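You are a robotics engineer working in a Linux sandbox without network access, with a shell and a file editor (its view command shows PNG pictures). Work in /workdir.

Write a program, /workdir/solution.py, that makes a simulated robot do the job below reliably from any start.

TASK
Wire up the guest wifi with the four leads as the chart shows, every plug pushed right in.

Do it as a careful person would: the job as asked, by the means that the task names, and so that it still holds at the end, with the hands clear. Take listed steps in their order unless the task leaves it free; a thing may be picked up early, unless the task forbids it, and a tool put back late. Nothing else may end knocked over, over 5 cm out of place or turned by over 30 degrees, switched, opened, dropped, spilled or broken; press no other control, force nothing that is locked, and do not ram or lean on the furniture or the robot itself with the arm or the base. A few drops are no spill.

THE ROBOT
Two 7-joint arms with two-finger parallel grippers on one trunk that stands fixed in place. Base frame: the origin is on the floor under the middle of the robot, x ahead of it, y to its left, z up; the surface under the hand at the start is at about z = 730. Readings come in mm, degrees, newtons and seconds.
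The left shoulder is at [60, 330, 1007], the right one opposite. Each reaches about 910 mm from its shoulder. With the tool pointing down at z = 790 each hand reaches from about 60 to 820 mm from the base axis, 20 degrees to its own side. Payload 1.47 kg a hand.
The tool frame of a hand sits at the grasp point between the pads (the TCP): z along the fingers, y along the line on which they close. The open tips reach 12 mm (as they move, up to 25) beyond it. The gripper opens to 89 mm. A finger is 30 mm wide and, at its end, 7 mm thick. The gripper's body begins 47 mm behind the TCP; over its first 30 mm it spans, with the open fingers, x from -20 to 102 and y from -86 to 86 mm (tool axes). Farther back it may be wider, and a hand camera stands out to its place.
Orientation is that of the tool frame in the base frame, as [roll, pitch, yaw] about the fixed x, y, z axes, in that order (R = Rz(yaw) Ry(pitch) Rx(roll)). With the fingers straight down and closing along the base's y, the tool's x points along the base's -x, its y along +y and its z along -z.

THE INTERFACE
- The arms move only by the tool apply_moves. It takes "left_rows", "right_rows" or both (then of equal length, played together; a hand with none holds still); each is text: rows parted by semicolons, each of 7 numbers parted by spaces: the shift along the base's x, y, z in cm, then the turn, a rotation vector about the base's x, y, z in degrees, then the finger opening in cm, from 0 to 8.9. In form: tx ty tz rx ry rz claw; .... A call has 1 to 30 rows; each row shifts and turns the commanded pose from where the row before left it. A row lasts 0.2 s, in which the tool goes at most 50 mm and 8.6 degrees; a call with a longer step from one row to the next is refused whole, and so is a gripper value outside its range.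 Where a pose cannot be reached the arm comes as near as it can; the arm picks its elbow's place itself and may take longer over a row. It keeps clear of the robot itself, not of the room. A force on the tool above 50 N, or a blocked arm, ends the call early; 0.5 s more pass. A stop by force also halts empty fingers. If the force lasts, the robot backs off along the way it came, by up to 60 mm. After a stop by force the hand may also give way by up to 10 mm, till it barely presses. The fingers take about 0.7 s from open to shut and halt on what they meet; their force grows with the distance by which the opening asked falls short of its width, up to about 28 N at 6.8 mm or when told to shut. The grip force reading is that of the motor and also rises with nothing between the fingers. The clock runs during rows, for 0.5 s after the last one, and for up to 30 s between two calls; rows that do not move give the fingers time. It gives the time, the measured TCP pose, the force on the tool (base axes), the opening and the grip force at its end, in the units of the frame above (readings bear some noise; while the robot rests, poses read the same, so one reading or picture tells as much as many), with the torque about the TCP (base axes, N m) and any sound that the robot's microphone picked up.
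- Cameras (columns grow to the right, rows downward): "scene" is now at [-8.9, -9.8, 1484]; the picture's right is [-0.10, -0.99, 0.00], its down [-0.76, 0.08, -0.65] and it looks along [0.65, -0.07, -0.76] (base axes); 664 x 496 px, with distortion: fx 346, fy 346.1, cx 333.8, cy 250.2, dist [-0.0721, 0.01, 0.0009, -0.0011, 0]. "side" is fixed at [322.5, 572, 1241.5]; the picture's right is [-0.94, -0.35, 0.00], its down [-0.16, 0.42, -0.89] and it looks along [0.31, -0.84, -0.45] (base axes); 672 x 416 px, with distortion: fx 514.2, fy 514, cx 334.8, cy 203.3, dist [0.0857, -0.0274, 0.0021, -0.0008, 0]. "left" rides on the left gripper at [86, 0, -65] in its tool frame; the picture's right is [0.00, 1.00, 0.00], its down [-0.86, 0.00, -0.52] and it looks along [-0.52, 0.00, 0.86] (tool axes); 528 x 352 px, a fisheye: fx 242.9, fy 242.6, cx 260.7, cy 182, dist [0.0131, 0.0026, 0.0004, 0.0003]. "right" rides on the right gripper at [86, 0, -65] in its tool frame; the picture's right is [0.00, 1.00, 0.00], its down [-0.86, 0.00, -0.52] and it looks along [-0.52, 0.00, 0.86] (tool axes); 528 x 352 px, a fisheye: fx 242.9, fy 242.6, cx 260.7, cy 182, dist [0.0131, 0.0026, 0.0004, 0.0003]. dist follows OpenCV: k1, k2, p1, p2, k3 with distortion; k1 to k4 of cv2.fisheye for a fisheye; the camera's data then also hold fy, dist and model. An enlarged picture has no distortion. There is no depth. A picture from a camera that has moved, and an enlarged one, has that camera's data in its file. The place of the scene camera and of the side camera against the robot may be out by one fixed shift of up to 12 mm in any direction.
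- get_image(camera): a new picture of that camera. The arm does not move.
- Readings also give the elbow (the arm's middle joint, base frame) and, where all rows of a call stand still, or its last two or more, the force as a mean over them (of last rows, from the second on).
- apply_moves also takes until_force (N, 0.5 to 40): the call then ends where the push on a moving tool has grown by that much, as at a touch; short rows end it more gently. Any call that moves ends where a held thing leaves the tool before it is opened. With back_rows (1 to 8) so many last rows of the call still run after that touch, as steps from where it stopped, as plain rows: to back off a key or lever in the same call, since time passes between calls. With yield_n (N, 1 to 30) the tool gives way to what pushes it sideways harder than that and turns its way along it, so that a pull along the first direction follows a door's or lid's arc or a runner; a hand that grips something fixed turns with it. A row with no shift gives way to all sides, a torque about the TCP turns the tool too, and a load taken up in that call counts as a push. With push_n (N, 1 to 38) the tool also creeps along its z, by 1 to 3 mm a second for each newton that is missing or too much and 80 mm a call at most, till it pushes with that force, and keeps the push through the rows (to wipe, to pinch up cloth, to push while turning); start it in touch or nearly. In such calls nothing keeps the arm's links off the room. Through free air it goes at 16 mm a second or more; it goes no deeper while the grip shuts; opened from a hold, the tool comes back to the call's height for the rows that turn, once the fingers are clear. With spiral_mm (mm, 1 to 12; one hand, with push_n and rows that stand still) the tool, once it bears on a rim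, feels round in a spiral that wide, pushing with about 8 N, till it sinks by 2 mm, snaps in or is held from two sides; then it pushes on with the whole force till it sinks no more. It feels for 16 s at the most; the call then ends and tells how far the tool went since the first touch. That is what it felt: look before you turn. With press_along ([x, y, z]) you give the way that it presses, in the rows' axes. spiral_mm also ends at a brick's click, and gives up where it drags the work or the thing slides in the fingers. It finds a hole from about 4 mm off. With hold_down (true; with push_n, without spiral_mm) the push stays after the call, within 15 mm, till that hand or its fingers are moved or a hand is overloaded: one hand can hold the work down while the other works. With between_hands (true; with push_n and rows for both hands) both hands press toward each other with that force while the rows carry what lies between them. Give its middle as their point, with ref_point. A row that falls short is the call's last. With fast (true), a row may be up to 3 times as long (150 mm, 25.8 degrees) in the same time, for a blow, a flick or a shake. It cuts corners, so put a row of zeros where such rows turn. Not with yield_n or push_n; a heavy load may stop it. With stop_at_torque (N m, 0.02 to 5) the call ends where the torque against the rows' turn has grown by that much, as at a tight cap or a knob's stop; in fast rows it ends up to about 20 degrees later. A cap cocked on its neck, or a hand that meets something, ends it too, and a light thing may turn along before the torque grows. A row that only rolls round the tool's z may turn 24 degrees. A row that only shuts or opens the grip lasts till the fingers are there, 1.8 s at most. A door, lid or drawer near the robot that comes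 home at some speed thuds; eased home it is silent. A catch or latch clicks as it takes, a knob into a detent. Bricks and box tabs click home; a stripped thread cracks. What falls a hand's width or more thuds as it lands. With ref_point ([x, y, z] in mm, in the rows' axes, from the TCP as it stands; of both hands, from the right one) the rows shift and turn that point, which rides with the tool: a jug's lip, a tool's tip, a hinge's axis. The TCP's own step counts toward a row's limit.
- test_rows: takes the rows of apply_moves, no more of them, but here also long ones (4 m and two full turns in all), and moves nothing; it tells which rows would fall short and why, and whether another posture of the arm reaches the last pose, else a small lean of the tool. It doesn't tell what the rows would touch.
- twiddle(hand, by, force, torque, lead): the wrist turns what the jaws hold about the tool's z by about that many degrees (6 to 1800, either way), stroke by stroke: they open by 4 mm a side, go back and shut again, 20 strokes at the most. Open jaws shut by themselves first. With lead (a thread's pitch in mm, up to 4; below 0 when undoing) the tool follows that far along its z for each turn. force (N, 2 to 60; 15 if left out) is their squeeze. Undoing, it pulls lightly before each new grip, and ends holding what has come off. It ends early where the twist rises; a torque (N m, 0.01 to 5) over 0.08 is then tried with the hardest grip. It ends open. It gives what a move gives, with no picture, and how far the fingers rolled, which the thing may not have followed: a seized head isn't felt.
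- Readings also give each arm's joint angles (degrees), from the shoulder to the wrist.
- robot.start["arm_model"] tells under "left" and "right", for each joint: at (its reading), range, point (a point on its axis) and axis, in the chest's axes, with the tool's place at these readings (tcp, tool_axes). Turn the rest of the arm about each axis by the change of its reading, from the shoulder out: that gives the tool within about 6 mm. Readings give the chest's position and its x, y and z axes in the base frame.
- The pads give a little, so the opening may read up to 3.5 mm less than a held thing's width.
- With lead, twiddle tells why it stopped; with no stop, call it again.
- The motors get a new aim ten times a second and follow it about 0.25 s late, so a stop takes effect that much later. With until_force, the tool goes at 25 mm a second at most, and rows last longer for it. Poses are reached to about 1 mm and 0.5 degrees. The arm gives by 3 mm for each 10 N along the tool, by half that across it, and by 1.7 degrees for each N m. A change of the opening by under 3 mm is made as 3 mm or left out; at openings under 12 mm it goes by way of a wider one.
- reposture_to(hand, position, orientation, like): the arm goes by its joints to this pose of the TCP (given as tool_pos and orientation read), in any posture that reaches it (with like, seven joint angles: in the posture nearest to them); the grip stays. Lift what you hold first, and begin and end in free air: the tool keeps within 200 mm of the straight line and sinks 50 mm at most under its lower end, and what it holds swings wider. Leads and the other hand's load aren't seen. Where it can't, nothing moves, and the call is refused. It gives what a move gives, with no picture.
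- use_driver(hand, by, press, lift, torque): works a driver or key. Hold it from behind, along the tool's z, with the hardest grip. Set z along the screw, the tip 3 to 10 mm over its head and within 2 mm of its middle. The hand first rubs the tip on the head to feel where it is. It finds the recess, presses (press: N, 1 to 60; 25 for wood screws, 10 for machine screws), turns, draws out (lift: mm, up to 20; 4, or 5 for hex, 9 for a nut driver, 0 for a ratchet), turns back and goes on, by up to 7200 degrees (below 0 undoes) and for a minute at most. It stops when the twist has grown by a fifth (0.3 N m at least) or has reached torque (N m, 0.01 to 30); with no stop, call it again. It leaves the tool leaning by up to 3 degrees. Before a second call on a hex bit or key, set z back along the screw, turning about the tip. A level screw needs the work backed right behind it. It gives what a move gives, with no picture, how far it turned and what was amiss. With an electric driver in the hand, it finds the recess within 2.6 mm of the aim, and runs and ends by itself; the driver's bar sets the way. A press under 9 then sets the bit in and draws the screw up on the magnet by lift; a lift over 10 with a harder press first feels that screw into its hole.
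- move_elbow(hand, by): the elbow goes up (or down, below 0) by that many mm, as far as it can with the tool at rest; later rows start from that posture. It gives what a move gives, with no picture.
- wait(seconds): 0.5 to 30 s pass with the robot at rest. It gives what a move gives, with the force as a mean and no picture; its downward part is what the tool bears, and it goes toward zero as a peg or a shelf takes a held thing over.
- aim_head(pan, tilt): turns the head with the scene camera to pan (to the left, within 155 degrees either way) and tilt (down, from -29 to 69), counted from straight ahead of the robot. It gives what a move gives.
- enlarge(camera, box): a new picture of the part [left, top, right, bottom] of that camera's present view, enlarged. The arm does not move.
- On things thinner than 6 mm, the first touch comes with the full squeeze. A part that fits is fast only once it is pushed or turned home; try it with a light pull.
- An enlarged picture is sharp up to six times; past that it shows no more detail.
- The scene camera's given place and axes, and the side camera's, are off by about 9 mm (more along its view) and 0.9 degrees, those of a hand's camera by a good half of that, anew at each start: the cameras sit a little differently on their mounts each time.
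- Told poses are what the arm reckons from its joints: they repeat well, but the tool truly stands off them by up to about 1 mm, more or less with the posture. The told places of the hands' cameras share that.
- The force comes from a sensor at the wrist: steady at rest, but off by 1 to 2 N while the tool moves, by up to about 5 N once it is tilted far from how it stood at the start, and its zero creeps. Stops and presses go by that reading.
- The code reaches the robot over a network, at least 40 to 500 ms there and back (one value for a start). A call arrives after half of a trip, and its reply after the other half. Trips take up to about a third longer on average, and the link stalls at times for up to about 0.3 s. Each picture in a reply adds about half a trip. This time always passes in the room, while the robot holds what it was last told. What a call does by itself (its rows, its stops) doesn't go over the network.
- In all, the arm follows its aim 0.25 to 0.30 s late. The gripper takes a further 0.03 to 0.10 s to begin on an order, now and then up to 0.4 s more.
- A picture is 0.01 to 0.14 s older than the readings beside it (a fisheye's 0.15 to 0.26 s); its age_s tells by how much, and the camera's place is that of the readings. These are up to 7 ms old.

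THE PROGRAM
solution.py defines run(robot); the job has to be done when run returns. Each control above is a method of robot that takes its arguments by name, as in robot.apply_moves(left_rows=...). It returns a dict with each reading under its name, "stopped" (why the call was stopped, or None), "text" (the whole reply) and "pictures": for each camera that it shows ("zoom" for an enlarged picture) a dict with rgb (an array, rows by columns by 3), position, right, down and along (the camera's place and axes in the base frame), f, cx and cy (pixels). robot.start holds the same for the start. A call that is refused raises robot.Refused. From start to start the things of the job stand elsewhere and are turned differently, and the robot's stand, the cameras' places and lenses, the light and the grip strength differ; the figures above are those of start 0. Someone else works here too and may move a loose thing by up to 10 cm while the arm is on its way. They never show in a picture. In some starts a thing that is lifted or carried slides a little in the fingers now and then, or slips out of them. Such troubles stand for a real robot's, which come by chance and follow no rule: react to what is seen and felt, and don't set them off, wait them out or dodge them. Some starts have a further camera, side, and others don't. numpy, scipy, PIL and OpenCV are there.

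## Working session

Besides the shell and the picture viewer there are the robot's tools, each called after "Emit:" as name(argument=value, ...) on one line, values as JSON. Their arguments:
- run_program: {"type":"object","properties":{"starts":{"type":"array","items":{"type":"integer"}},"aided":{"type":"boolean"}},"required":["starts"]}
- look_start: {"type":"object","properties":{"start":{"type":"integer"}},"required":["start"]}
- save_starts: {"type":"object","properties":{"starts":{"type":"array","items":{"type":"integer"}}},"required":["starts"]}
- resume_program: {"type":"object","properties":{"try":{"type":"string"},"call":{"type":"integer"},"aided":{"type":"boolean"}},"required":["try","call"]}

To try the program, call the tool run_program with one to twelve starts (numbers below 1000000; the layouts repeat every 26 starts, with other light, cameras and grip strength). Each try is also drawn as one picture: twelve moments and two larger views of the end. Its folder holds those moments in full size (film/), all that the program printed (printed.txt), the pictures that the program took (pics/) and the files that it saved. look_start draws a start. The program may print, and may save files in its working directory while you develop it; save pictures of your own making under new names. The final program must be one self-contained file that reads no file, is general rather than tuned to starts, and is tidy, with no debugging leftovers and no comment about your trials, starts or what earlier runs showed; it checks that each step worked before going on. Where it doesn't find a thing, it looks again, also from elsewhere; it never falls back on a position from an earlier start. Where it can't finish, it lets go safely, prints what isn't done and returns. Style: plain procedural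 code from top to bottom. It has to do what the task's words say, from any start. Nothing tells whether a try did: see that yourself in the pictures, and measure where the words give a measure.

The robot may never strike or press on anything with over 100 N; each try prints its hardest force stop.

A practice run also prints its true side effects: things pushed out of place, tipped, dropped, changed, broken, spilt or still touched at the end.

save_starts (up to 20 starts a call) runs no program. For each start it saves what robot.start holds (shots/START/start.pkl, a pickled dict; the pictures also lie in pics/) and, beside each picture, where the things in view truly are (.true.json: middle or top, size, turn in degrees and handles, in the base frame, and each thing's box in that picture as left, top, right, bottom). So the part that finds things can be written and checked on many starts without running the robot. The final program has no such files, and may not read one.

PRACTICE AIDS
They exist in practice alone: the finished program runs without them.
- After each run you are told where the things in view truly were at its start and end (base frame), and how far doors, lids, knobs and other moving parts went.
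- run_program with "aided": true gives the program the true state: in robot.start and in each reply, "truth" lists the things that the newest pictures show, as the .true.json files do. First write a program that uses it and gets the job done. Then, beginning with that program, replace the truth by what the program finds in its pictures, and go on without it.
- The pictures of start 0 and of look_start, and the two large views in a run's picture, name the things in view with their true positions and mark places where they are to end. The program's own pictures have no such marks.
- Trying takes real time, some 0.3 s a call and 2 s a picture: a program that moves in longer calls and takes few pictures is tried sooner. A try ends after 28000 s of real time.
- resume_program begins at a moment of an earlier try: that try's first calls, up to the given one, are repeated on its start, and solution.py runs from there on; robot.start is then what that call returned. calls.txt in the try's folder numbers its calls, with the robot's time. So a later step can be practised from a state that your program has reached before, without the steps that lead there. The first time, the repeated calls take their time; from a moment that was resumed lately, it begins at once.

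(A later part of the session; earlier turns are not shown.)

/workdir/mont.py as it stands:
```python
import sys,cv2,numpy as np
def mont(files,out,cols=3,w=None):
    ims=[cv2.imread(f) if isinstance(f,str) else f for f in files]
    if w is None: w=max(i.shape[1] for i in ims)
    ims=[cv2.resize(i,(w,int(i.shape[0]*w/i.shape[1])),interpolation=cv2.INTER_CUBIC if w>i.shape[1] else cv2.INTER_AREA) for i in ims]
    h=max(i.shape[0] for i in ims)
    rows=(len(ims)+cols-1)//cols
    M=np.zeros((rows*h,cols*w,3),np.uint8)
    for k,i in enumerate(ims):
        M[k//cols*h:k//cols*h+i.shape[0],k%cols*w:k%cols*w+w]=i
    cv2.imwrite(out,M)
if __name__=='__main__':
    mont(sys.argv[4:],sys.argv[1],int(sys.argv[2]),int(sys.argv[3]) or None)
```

Emit:
run_program(starts=[1014,1015,1016,1018,1019,1021,1024,1029,1035,1036,1038,1039])

```text
start 1014: the program ran to its end; ended at 876 s after 512 calls; force stops 0; side effects: none; picture: runs/024_start1014/film.png
truly, at the start (base frame, mm): blue lead middle [458.0, -95.0, 733.0]; blue network plug middle [423.0, 53.0, 737.0], turned 20.0 degrees; blue network plug middle [460.0, -247.0, 737.0], turned 176.0 degrees; black lead middle [568.0, -149.0, 733.0]; black round plug middle [547.0, -4.0, 737.0], turned 3.0 degrees; black round plug middle [582.0, -295.0, 737.0], turned -179.0 degrees; white lead middle [649.0, -83.0, 735.0]; white usb plug middle [608.0, 58.0, 737.0], turned 14.0 degrees; white small usb plug middle [675.0, -225.0, 737.0], turned -176.0 degrees; yellow lead middle [631.0, -108.0, 733.0]; yellow network plug middle [657.0, 121.0, 737.0], turned 9.0 degrees; yellow network plug middle [588.0, -336.0, 737.0], turned 172.0 degrees; short pale slat middle [640.0, 261.0, 740.0],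 turned -1.0 degrees; short red slat middle [650.0, 307.0, 740.0], turned 0.0 degrees; short pale slat middle [645.0, 353.0, 740.0], turned 1.0 degrees; short red slat middle [528.0, 470.0, 740.0], turned -90.0 degrees
truly, at the end (base frame, mm): blue lead middle [618.0, 92.0, 765.0]; blue network plug middle [703.0, 132.0, 776.0], turned -90.0 degrees; blue network plug middle [702.0, 55.0, 776.0], turned -90.0 degrees; black lead middle [621.0, -93.0, 766.0]; black round plug middle [701.0, -65.0, 776.0], turned -90.0 degrees; black round plug middle [701.0, -128.0, 776.0], turned -90.0 degrees; white lead middle [621.0, -237.0, 766.0]; white usb plug middle [700.0, -206.0, 776.0], turned -90.0 degrees; white small usb plug middle [699.0, -274.0, 776.0], turned -90.0 degrees; yellow lead middle [606.0, -171.0, 751.0]; yellow network plug middle [702.0, -25.0, 776.0], turned -90.0 degrees; yellow network plug middle [702.0, -318.0, 776.0], turned -90.0 degrees; short red slat middle [528.0, 470.0, 740.0], turned -90.0 degrees; short pale slat middle [645.0, 353.0, 740.0], turned 1.0 degrees; pot stand frame middle [650.0, 490.0, 740.0], turned -90.0 degrees; short red slat middle [650.0, 307.0, 740.0], turned 0.0 degrees
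All four leads are plugged in.

start 1015: the program ran to its end; ended at 839 s after 487 calls; force stops 0; side effects: none; picture: runs/024_start1015/film.png
truly, at the start (base frame, mm): blue lead middle [496.0, -37.0, 733.0]; blue network plug middle [488.0, 116.0, 737.0], turned 3.0 degrees; blue network plug middle [503.0, -191.0, 737.0], turned -174.0 degrees; black lead middle [548.0, 35.0, 733.0]; black round plug middle [588.0, 176.0, 737.0], turned -20.0 degrees; black round plug middle [520.0, -109.0, 737.0], turned 173.0 degrees; white lead middle [601.0, -81.0, 733.0]; white usb plug middle [602.0, 66.0, 737.0], turned -1.0 degrees; white small usb plug middle [598.0, -226.0, 737.0], turned 179.0 degrees; yellow lead middle [662.0, 27.0, 733.0]; yellow network plug middle [652.0, 260.0, 737.0], turned 2.0 degrees; yellow network plug middle [669.0, -207.0, 737.0], turned -178.0 degrees; short pale slat middle [640.0, 311.0, 740.0], turned -1.0 degrees; short red slat middle [650.0, 357.0, 740.0], turned 0.0 degrees
truly, at the end (base frame, mm): blue lead middle [618.0, 143.0, 765.0]; blue network plug middle [703.0, 182.0, 776.0], turned -90.0 degrees; blue network plug middle [703.0, 105.0, 776.0], turned -90.0 degrees; black lead middle [621.0, -43.0, 766.0]; black round plug middle [701.0, -15.0, 776.0], turned -90.0 degrees; black round plug middle [701.0, -78.0, 776.0], turned -90.0 degrees; white lead middle [621.0, -187.0, 766.0]; white usb plug middle [700.0, -156.0, 776.0], turned -90.0 degrees; white small usb plug middle [699.0, -224.0, 776.0], turned -90.0 degrees; yellow lead middle [606.0, -121.0, 751.0]; yellow network plug middle [702.0, 25.0, 776.0], turned -90.0 degrees; yellow network plug middle [702.0, -268.0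, 776.0], turned -90.0 degrees; short red slat middle [528.0, 520.0, 740.0], turned -90.0 degrees; short pale slat middle [645.0, 403.0, 740.0], turned 1.0 degrees; short red slat middle [650.0, 357.0, 740.0], turned 0.0 degrees; short pale slat middle [640.0, 311.0, 740.0], turned -1.0 degrees
All four leads are plugged in.

start 1016: the program ran to its end; ended at 1049 s after 487 calls; force stops 0; side effects: none; picture: runs/024_start1016/film.png
truly, at the start (base frame, mm): blue lead middle [584.0, 61.0, 733.0]; blue network plug middle [574.0, 214.0, 737.0], turned 3.0 degrees; blue network plug middle [592.0, -93.0, 737.0], turned -177.0 degrees; black lead middle [531.0, -91.0, 733.0]; black round plug middle [549.0, 55.0, 737.0], turned -7.0 degrees; black round plug middle [511.0, -236.0, 737.0], turned 173.0 degrees; white lead middle [613.0, -128.0, 733.0]; white usb plug middle [614.0, 19.0, 737.0], turned -1.0 degrees; white small usb plug middle [609.0, -273.0, 737.0], turned 179.0 degrees; yellow lead middle [656.0, -45.0, 733.0]; yellow network plug middle [644.0, 189.0, 737.0], turned 2.0 degrees; yellow network plug middle [664.0, -278.0, 737.0], turned -178.0 degrees; short pale slat middle [640.0, 311.0, 740.0], turned -1.0 degrees; short red slat middle [650.0, 357.0, 740.0], turned 0.0 degrees; short pale slat middle [645.0, 403.0, 740.0], turned 1.0 degrees
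truly, at the end (base frame, mm): blue lead middle [618.0, 143.0, 765.0]; blue network plug middle [702.0, 182.0, 776.0], turned -90.0 degrees; blue network plug middle [703.0, 105.0, 776.0], turned -90.0 degrees; black lead middle [621.0, -43.0, 766.0]; black round plug middle [701.0, -15.0, 776.0], turned -90.0 degrees; black round plug middle [701.0, -78.0, 776.0], turned -90.0 degrees; white lead middle [621.0, -187.0, 766.0]; white usb plug middle [700.0, -156.0, 776.0], turned -90.0 degrees; white small usb plug middle [699.0, -224.0, 776.0], turned -90.0 degrees; yellow lead middle [606.0, -122.0, 751.0]; yellow network plug middle [702.0, 25.0, 776.0], turned -90.0 degrees; yellow network plug middle [702.0, -268.0, 776.0], turned -90.0 degrees; short red slat middle [528.0, 520.0, 740.0], turned -90.0 degrees; short pale slat middle [645.0, 403.0, 740.0], turned 1.0 degrees; short red slat middle [650.0, 357.0, 740.0], turned 0.0 degrees; short pale slat middle [640.0, 311.0, 740.0], turned -1.0 degrees
All four leads are plugged in.

start 1018: the program ran to its end; ended at 841 s after 490 calls; force stops 0; side effects: none; picture: runs/024_start1018/film.png
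truly, at the start (base frame, mm): blue lead middle [518.0, 99.0, 733.0]; blue network plug middle [551.0, 249.0, 737.0], turned -13.0 degrees; blue network plug middle [482.0, -50.0, 737.0], turned 167.0 degrees; black lead middle [558.0, -21.0, 733.0]; black round plug middle [589.0, 123.0, 737.0], turned -13.0 degrees; black round plug middle [524.0, -163.0, 737.0], turned 167.0 degrees; white lead middle [593.0, -123.0, 733.0]; white usb plug middle [577.0, 21.0, 739.0], turned 11.0 degrees; white small usb plug middle [587.0, -268.0, 737.0], turned 174.0 degrees; yellow lead middle [622.0, 19.0, 733.0]; yellow network plug middle [596.0, 251.0, 737.0], turned 6.0 degrees; yellow network plug middle [643.0, -214.0, 737.0], turned -174.0 degrees; short pale slat middle [640.0, 311.0, 740.0], turned -1.0 degrees; short red slat middle [650.0, 357.0, 740.0], turned 0.0 degrees; short pale slat middle [645.0, 403.0, 740.0], turned 1.0 degrees
truly, at the end (base frame, mm): blue lead middle [618.0, 143.0, 765.0]; blue network plug middle [702.0, 182.0, 776.0], turned -91.0 degrees; blue network plug middle [703.0, 105.0, 776.0], turned -90.0 degrees; black lead middle [621.0, -43.0, 766.0]; black round plug middle [701.0, -15.0, 776.0], turned -90.0 degrees; black round plug middle [701.0, -78.0, 776.0], turned -90.0 degrees; white lead middle [621.0, -187.0, 766.0]; white usb plug middle [700.0, -156.0, 776.0], turned -90.0 degrees; white small usb plug middle [699.0, -224.0, 776.0], turned -90.0 degrees; yellow lead middle [606.0, -122.0, 751.0]; yellow network plug middle [702.0, 25.0, 776.0], turned -90.0 degrees; yellow network plug middle [702.0, -268.0, 776.0], turned -90.0 degrees; short red slat middle [528.0, 520.0, 740.0], turned -90.0 degrees; short pale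 slat middle [645.0, 403.0, 740.0], turned 1.0 degrees; short red slat middle [650.0, 357.0, 740.0], turned 0.0 degrees; short pale slat middle [640.0, 311.0, 740.0], turned -1.0 degrees
All four leads are plugged in.

start 1019: the program ran to its end; ended at 953 s after 529 calls; force stops 0; side effects: none; picture: runs/024_start1019/film.png
truly, at the start (base frame, mm): blue lead middle [483.0, -11.0, 733.0]; blue network plug middle [474.0, 142.0, 737.0], turned 3.0 degrees; blue network plug middle [489.0, -164.0, 737.0], turned -177.0 degrees; black lead middle [557.0, -134.0, 733.0]; black round plug middle [577.0, 11.0, 737.0], turned -3.0 degrees; black round plug middle [520.0, -275.0, 737.0], turned 166.0 degrees; white lead middle [549.0, -248.0, 735.0]; white usb plug middle [522.0, -105.0, 737.0], turned 16.0 degrees; white small usb plug middle [541.0, -391.0, 737.0], turned 170.0 degrees; yellow lead middle [608.0, -122.0, 733.0]; yellow network plug middle [584.0, 110.0, 737.0], turned 9.0 degrees; yellow network plug middle [626.0, -355.0, 737.0], turned -175.0 degrees; short pale slat middle [590.0, 211.0, 740.0], turned -1.0 degrees; short red slat middle [600.0, 257.0, 740.0], turned 0.0 degrees
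truly, at the end (base frame, mm): blue lead middle [568.0, 43.0, 765.0]; blue network plug middle [652.0, 82.0, 776.0], turned -90.0 degrees; blue network plug middle [652.0, 5.0, 776.0], turned -90.0 degrees; black lead middle [570.0, -143.0, 766.0]; black round plug middle [651.0, -115.0, 776.0], turned -90.0 degrees; black round plug middle [651.0, -178.0, 776.0], turned -90.0 degrees; white lead middle [571.0, -287.0, 766.0]; white usb plug middle [650.0, -256.0, 776.0], turned -90.0 degrees; white small usb plug middle [649.0, -324.0, 776.0], turned -90.0 degrees; yellow lead middle [556.0, -222.0, 751.0]; yellow network plug middle [652.0, -75.0, 776.0], turned -90.0 degrees; yellow network plug middle [652.0, -368.0, 776.0], turned -90.0 degrees; short red slat middle [478.0, 420.0, 740.0], turned -90.0 degrees; pot stand frame middle [600.0, 440.0, 740.0], turned -90.0 degrees; short pale slat middle [595.0, 303.0, 740.0], turned 1.0 degrees; short red slat middle [600.0, 257.0, 740.0], turned 0.0 degrees
All four leads are plugged in.

start 1021: the program ran to its end; ended at 803 s after 471 calls; force stops 0; side effects: none; picture: runs/024_start1021/film.png
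truly, at the start (base frame, mm): blue lead middle [473.0, 127.0, 734.0]; blue network plug middle [446.0, 279.0, 737.0], turned 9.0 degrees; blue network plug middle [498.0, -24.0, 737.0], turned -169.0 degrees; black lead middle [479.0, -4.0, 733.0]; black round plug middle [503.0, 141.0, 737.0], turned -10.0 degrees; black round plug middle [453.0, -148.0, 737.0], turned 170.0 degrees; white lead middle [554.0, -93.0, 737.0]; white usb plug middle [569.0, 49.0, 738.0], turned 46.0 degrees; white small usb plug middle [595.0, -228.0, 738.0], turned -161.0 degrees; yellow lead middle [570.0, -67.0, 733.0]; yellow network plug middle [607.0, 164.0, 737.0], turned -9.0 degrees; yellow network plug middle [531.0, -297.0, 737.0], turned 174.0 degrees; short pale slat middle [590.0, 311.0, 740.0], turned -1.0 degrees; short red slat middle [600.0, 357.0, 740.0], turned 0.0 degrees; short pale slat middle [595.0, 403.0, 740.0], turned 1.0 degrees
truly, at the end (base frame, mm): blue lead middle [568.0, 142.0, 765.0]; blue network plug middle [653.0, 182.0, 776.0], turned -90.0 degrees; blue network plug middle [653.0, 105.0, 776.0], turned -90.0 degrees; black lead middle [571.0, -43.0, 766.0]; black round plug middle [651.0, -15.0, 776.0], turned -90.0 degrees; black round plug middle [651.0, -78.0, 776.0], turned -90.0 degrees; white lead middle [571.0, -187.0, 766.0]; white usb plug middle [650.0, -156.0, 776.0], turned -90.0 degrees; white small usb plug middle [649.0, -224.0, 776.0], turned -90.0 degrees; yellow lead middle [556.0, -121.0, 751.0]; yellow network plug middle [652.0, 25.0, 776.0], turned -90.0 degrees; yellow network plug middle [652.0, -268.0, 776.0], turned -90.0 degrees; short red slat middle [478.0, 520.0, 740.0], turned -90.0 degrees; short pale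 slat middle [595.0, 403.0, 740.0], turned 1.0 degrees; short red slat middle [600.0, 357.0, 740.0], turned 0.0 degrees; short pale slat middle [590.0, 311.0, 740.0], turned -1.0 degrees
All four leads are plugged in.

start 1024: the program ran to its end; ended at 747 s after 447 calls; force stops 0; side effects: none; picture: runs/024_start1024/film.png
truly, at the start (base frame, mm): blue lead middle [526.0, -17.0, 735.0]; blue network plug middle [497.0, 133.0, 737.0], turned 9.0 degrees; blue network plug middle [546.0, -169.0, 737.0], turned -176.0 degrees; black lead middle [561.0, -5.0, 733.0]; black round plug middle [589.0, 136.0, 737.0], turned -1.0 degrees; black round plug middle [487.0, -129.0, 737.0], turned 142.0 degrees; white lead middle [571.0, -158.0, 733.0]; white usb plug middle [610.0, -17.0, 737.0], turned -14.0 degrees; white small usb plug middle [527.0, -297.0, 737.0], turned 163.0 degrees; yellow lead middle [620.0, -61.0, 733.0]; yellow network plug middle [653.0, 170.0, 737.0], turned -9.0 degrees; yellow network plug middle [576.0, -290.0, 737.0], turned 171.0 degrees; short pale slat middle [640.0, 261.0, 740.0], turned -1.0 degrees; short red slat middle [650.0, 307.0, 740.0], turned 0.0 degrees; short pale slat middle [645.0, 353.0, 740.0], turned 1.0 degrees; short red slat middle [528.0, 470.0, 740.0], turned -90.0 degrees
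truly, at the end (base frame, mm): blue lead middle [618.0, 92.0, 765.0]; blue network plug middle [703.0, 132.0, 776.0], turned -90.0 degrees; blue network plug middle [703.0, 55.0, 776.0], turned -90.0 degrees; black lead middle [620.0, -93.0, 767.0]; black round plug middle [701.0, -65.0, 776.0], turned -90.0 degrees; black round plug middle [701.0, -128.0, 776.0], turned -90.0 degrees; white lead middle [621.0, -237.0, 766.0]; white usb plug middle [700.0, -206.0, 776.0], turned -90.0 degrees; white small usb plug middle [699.0, -274.0, 776.0], turned -90.0 degrees; yellow lead middle [606.0, -171.0, 751.0]; yellow network plug middle [702.0, -25.0, 776.0], turned -90.0 degrees; yellow network plug middle [702.0, -318.0, 776.0], turned -90.0 degrees; short red slat middle [528.0, 470.0, 740.0], turned -90.0 degrees; short pale slat middle [645.0, 353.0, 740.0], turned 1.0 degrees; pot stand frame middle [650.0, 490.0, 740.0], turned -90.0 degrees; short red slat middle [650.0, 307.0, 740.0], turned 0.0 degrees
All four leads are plugged in.

start 1029: the program ran to its end; ended at 777 s after 445 calls; force stops 0; side effects: none; picture: runs/024_start1029/film.png
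truly, at the start (base frame, mm): blue lead middle [510.0, -40.0, 733.0]; blue network plug middle [529.0, 112.0, 737.0], turned -8.0 degrees; blue network plug middle [488.0, -192.0, 737.0], turned 172.0 degrees; black lead middle [564.0, -48.0, 733.0]; black round plug middle [563.0, 98.0, 737.0], turned 0.0 degrees; black round plug middle [561.0, -195.0, 737.0], turned 180.0 degrees; white lead middle [615.0, 26.0, 735.0]; white usb plug middle [620.0, 173.0, 737.0], turned -1.0 degrees; white small usb plug middle [605.0, -119.0, 737.0], turned 178.0 degrees; yellow lead middle [614.0, 45.0, 733.0]; yellow network plug middle [570.0, 273.0, 737.0], turned 5.0 degrees; yellow network plug middle [653.0, -183.0, 737.0], turned -178.0 degrees; short pale slat middle [640.0, 361.0, 740.0], turned -1.0 degrees
truly, at the end (base frame, mm): blue lead middle [618.0, 193.0, 765.0]; blue network plug middle [702.0, 232.0, 776.0], turned -90.0 degrees; blue network plug middle [702.0, 155.0, 776.0], turned -90.0 degrees; black lead middle [620.0, 3.0, 766.0]; black round plug middle [701.0, 35.0, 776.0], turned -90.0 degrees; black round plug middle [701.0, -28.0, 776.0], turned -90.0 degrees; white lead middle [621.0, -137.0, 766.0]; white usb plug middle [700.0, -106.0, 776.0], turned -90.0 degrees; white small usb plug middle [699.0, -174.0, 776.0], turned -90.0 degrees; yellow lead middle [606.0, -71.0, 751.0]; yellow network plug middle [702.0, 75.0, 776.0], turned -90.0 degrees; yellow network plug middle [702.0, -218.0, 776.0], turned -90.0 degrees; short red slat middle [528.0, 570.0, 740.0], turned -90.0 degrees; short pale slat middle [640.0, 361.0, 740.0], turned -1.0 degrees; short red slat middle [650.0, 407.0, 740.0], turned 0.0 degrees; short pale slat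 middle [645.0, 453.0, 740.0], turned 1.0 degrees
All four leads are plugged in.

start 1035: the program ran to its end; ended at 817 s after 434 calls; force stops 0; side effects: none; picture: runs/024_start1035/film.png
truly, at the start (base frame, mm): blue lead middle [506.0, 75.0, 733.0]; blue network plug middle [491.0, 228.0, 737.0], turned 5.0 degrees; blue network plug middle [519.0, -78.0, 737.0], turned -175.0 degrees; black lead middle [601.0, 47.0, 733.0]; black round plug middle [614.0, 193.0, 737.0], turned -3.0 degrees; black round plug middle [582.0, -99.0, 737.0], turned 174.0 degrees; white lead middle [567.0, -60.0, 733.0]; white usb plug middle [591.0, 85.0, 737.0], turned -10.0 degrees; white small usb plug middle [549.0, -204.0, 737.0], turned 176.0 degrees; yellow lead middle [632.0, -3.0, 733.0]; yellow network plug middle [671.0, 228.0, 737.0], turned -10.0 degrees; yellow network plug middle [590.0, -232.0, 737.0], turned 170.0 degrees
truly, at the end (base frame, mm): blue lead middle [618.0, 192.0, 765.0]; blue network plug middle [703.0, 232.0, 776.0], turned -90.0 degrees; blue network plug middle [703.0, 155.0, 776.0], turned -90.0 degrees; black lead middle [620.0, 2.0, 766.0]; black round plug middle [701.0, 35.0, 776.0], turned -90.0 degrees; black round plug middle [701.0, -28.0, 776.0], turned -90.0 degrees; white lead middle [621.0, -137.0, 766.0]; white usb plug middle [700.0, -106.0, 776.0], turned -90.0 degrees; white small usb plug middle [699.0, -174.0, 776.0], turned -90.0 degrees; yellow lead middle [606.0, -71.0, 751.0]; yellow network plug middle [702.0, 75.0, 776.0], turned -90.0 degrees; yellow network plug middle [702.0, -218.0, 776.0], turned -90.0 degrees; short red slat middle [528.0, 570.0, 740.0], turned -90.0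 degrees; short pale slat middle [640.0, 361.0, 740.0], turned -1.0 degrees; short red slat middle [650.0, 407.0, 740.0], turned 0.0 degrees; short pale slat middle [645.0, 453.0, 740.0], turned 1.0 degrees
All four leads are plugged in.

start 1036: the program ran to its end; ended at 812 s after 472 calls; force stops 0; side effects: none; picture: runs/024_start1036/film.png
truly, at the start (base frame, mm): blue lead middle [559.0, 37.0, 733.0]; blue network plug middle [617.0, 179.0, 737.0], turned -25.0 degrees; blue network plug middle [518.0, -111.0, 737.0], turned 170.0 degrees; black lead middle [563.0, -1.0, 735.0]; black round plug middle [551.0, 145.0, 737.0], turned 0.0 degrees; black round plug middle [576.0, -147.0, 737.0], turned -178.0 degrees; white lead middle [595.0, -186.0, 733.0]; white usb plug middle [618.0, -41.0, 737.0], turned -9.0 degrees; white small usb plug middle [570.0, -329.0, 737.0], turned 171.0 degrees; yellow lead middle [665.0, -63.0, 733.0]; yellow network plug middle [666.0, 171.0, 737.0], turned -1.0 degrees; yellow network plug middle [660.0, -296.0, 737.0], turned 179.0 degrees
truly, at the end (base frame, mm): blue lead middle [618.0, 92.0, 765.0]; blue network plug middle [703.0, 132.0, 776.0], turned -90.0 degrees; blue network plug middle [702.0, 55.0, 776.0], turned -90.0 degrees; black lead middle [621.0, -93.0, 766.0]; black round plug middle [701.0, -65.0, 776.0], turned -90.0 degrees; black round plug middle [701.0, -128.0, 776.0], turned -90.0 degrees; white lead middle [621.0, -237.0, 766.0]; white usb plug middle [700.0, -206.0, 776.0], turned -90.0 degrees; white small usb plug middle [699.0, -274.0, 776.0], turned -90.0 degrees; yellow lead middle [606.0, -172.0, 751.0]; yellow network plug middle [702.0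, -25.0, 776.0], turned -90.0 degrees; yellow network plug middle [702.0, -318.0, 776.0], turned -90.0 degrees; short red slat middle [528.0, 470.0, 740.0], turned -90.0 degrees; short pale slat middle [645.0, 353.0, 740.0], turned 1.0 degrees; pot stand frame middle [650.0, 490.0, 740.0], turned -90.0 degrees; short red slat middle [650.0, 307.0, 740.0], turned 0.0 degrees
All four leads are plugged in.

start 1038: the program ran to its end; ended at 836 s after 491 calls; force stops 0; side effects: none; picture: runs/024_start1038/film.png
truly, at the start (base frame, mm): blue lead middle [495.0, -134.0, 733.0]; blue network plug middle [465.0, 17.0, 737.0], turned 11.0 degrees; blue network plug middle [522.0, -285.0, 737.0], turned -169.0 degrees; black lead middle [652.0, -94.0, 735.0]; black round plug middle [678.0, 50.0, 737.0], turned -9.0 degrees; black round plug middle [628.0, -239.0, 737.0], turned 176.0 degrees; white lead middle [556.0, -37.0, 733.0]; white usb plug middle [570.0, 109.0, 737.0], turned -6.0 degrees; white small usb plug middle [538.0, -181.0, 737.0], turned 174.0 degrees; yellow lead middle [654.0, -78.0, 733.0]; yellow network plug middle [632.0, 152.0, 737.0], turned -4.0 degrees; yellow network plug middle [675.0, -309.0, 737.0], turned 179.0 degrees
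truly, at the end (base frame, mm): blue lead middle [618.0, 93.0, 766.0]; blue network plug middle [702.0, 132.0, 776.0], turned -91.0 degrees; blue network plug middle [702.0, 54.0, 776.0], turned -90.0 degrees; black lead middle [621.0, -93.0, 766.0]; black round plug middle [701.0, -65.0, 776.0], turned -90.0 degrees; black round plug middle [701.0, -128.0, 776.0], turned -90.0 degrees; white lead middle [621.0, -237.0, 766.0]; white usb plug middle [700.0, -206.0, 776.0], turned -90.0 degrees; white small usb plug middle [699.0, -274.0, 776.0], turned -90.0 degrees; yellow lead middle [606.0, -171.0, 751.0]; yellow network plug middle [702.0, -25.0, 776.0], turned -90.0 degrees; yellow network plug middle [702.0, -318.0, 776.0], turned -90.0 degrees; short red slat middle [528.0, 470.0, 740.0], turned -90.0 degrees; short pale slat middle [645.0, 353.0, 740.0], turned 1.0 degrees; pot stand frame middle [650.0, 490.0, 740.0], turned -90.0 degrees; short red slat middle [650.0, 307.0, 740.0], turned 0.0 degrees
All four leads are plugged in.

start 1039: the program ran to its end; ended at 870 s after 444 calls; force stops 0; side effects: none; picture: runs/024_start1039/film.png
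truly, at the start (base frame, mm): blue lead middle [523.0, 94.0, 733.0]; blue network plug middle [566.0, 241.0, 737.0], turned -17.0 degrees; blue network plug middle [477.0, -52.0, 737.0], turned 163.0 degrees; black lead middle [545.0, -49.0, 733.0]; black round plug middle [576.0, 95.0, 737.0], turned -13.0 degrees; black round plug middle [512.0, -192.0, 737.0], turned 168.0 degrees; white lead middle [618.0, -69.0, 735.0]; white usb plug middle [680.0, 63.0, 737.0], turned -32.0 degrees; white small usb plug middle [580.0, -209.0, 737.0], turned 172.0 degrees; yellow lead middle [624.0, 20.0, 733.0]; yellow network plug middle [620.0, 253.0, 737.0], turned 0.0 degrees; yellow network plug middle [626.0, -214.0, 737.0], turned -179.0 degrees; short pale slat middle [640.0, 361.0, 740.0], turned -1.0 degrees
truly, at the end (base frame, mm): blue lead middle [618.0, 193.0, 765.0]; blue network plug middle [703.0, 232.0, 776.0], turned -90.0 degrees; blue network plug middle [703.0, 155.0, 776.0], turned -90.0 degrees; black lead middle [620.0, 2.0, 766.0]; black round plug middle [701.0, 35.0, 776.0], turned -90.0 degrees; black round plug middle [701.0, -28.0, 776.0], turned -90.0 degrees; white lead middle [621.0, -137.0, 766.0]; white usb plug middle [700.0, -106.0, 776.0], turned -90.0 degrees; white small usb plug middle [699.0, -174.0, 776.0], turned -90.0 degrees; yellow lead middle [606.0, -71.0, 751.0]; yellow network plug middle [703.0, 75.0, 776.0], turned -90.0 degrees; yellow network plug middle [702.0, -218.0, 776.0], turned -90.0 degrees; short red slat middle [528.0, 570.0, 740.0], turned -90.0 degrees; short pale slat middle [640.0, 361.0, 740.0], turned -1.0 degrees; short red slat middle [650.0, 407.0, 740.0], turned 0.0 degrees; short pale slat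 middle [645.0, 453.0, 740.0], turned 1.0 degrees
All four leads are plugged in.
```

View /workdir/runs/024_start1021/film.png

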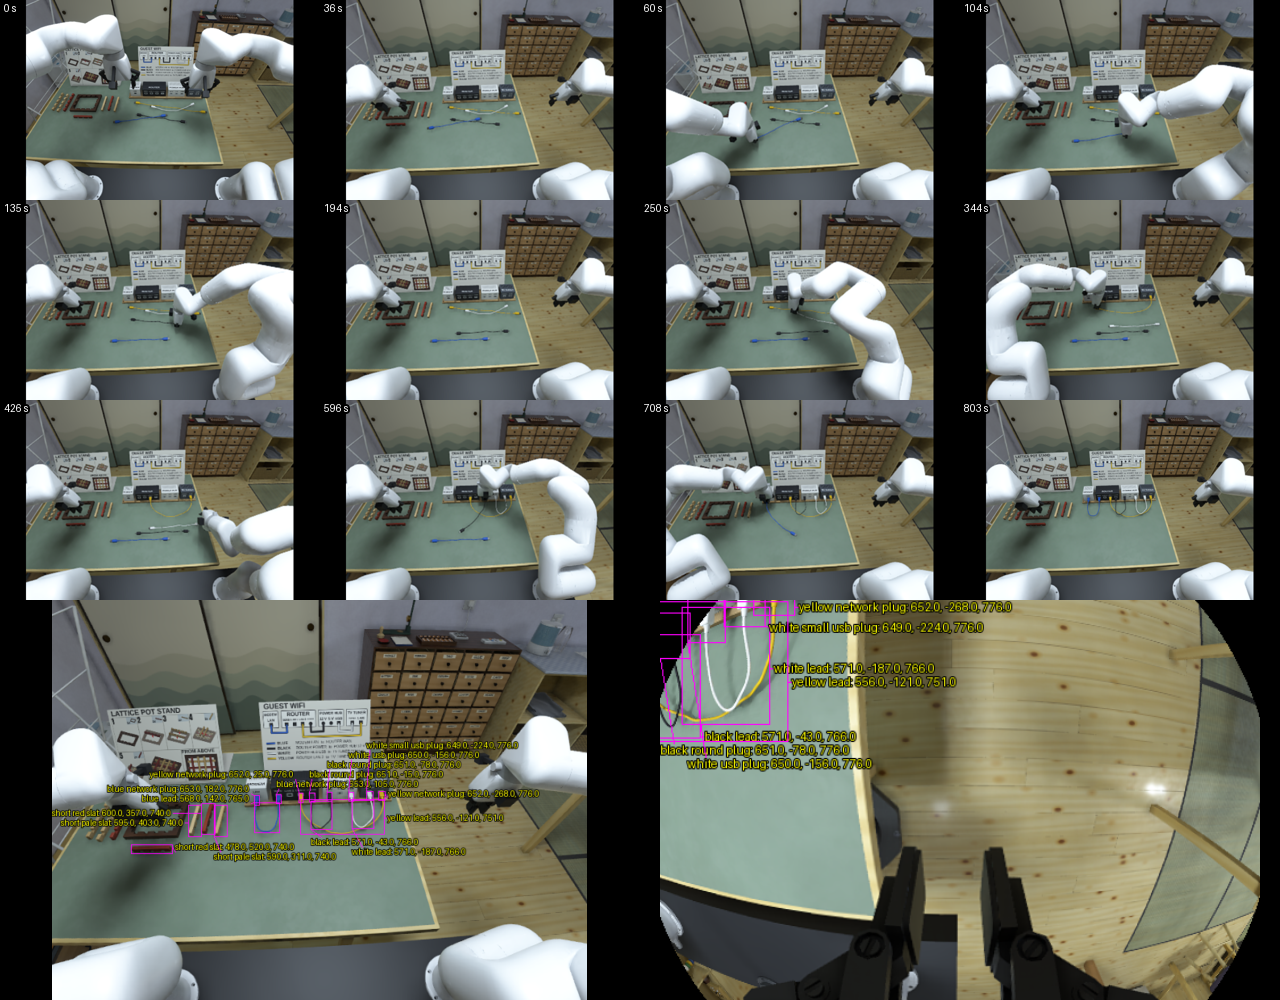

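```bash
cd /workdir; ls runs/024_start1021 runs/024_start1021/film; ls runs/024_start1021/pics | head -8; ls runs/024_start1021/pics | tail -4; grep -il "heard\|thud" runs/024_start10*/*.txt | head
```

```text
runs/024_start1021:
calls.txt
film
film.png
pics
printed.txt
solution.py

runs/024_start1021/film:
00_0s.png
01_36s.png
02_60s.png
03_104s.png
04_135s.png
05_194s.png
06_250s.png
07_344s.png
08_426s.png
09_596s.png
10_708s.png
11_803s.png
000_left.json
000_left.png
000_right.json
000_right.png
000_scene.json
000_scene.png
000_side.json
000_side.png
488_zoom.json
488_zoom.png
521_zoom.json
521_zoom.png
```

```bash
cd /workdir && cat > endv.py <<'EOF'
import sys,glob,cv2,numpy as np
from mont import mont
ims=[]
for d in sorted(glob.glob('runs/%s_start*'%sys.argv[1])):
    f=sorted(glob.glob(d+'/film/*.png'))[-1]; im=cv2.imread(f)
    c=cv2.resize(im[105:290,235:465],None,fx=2,fy=2,interpolation=cv2.INTER_CUBIC)
    cv2.putText(c,d[-4:],(5,360),0,.8,(0,0,255),2); ims.append(c)
mont(ims,'v/a.png',4,460)
EOF
python3 endv.py 024
```

```text
(no output)
```

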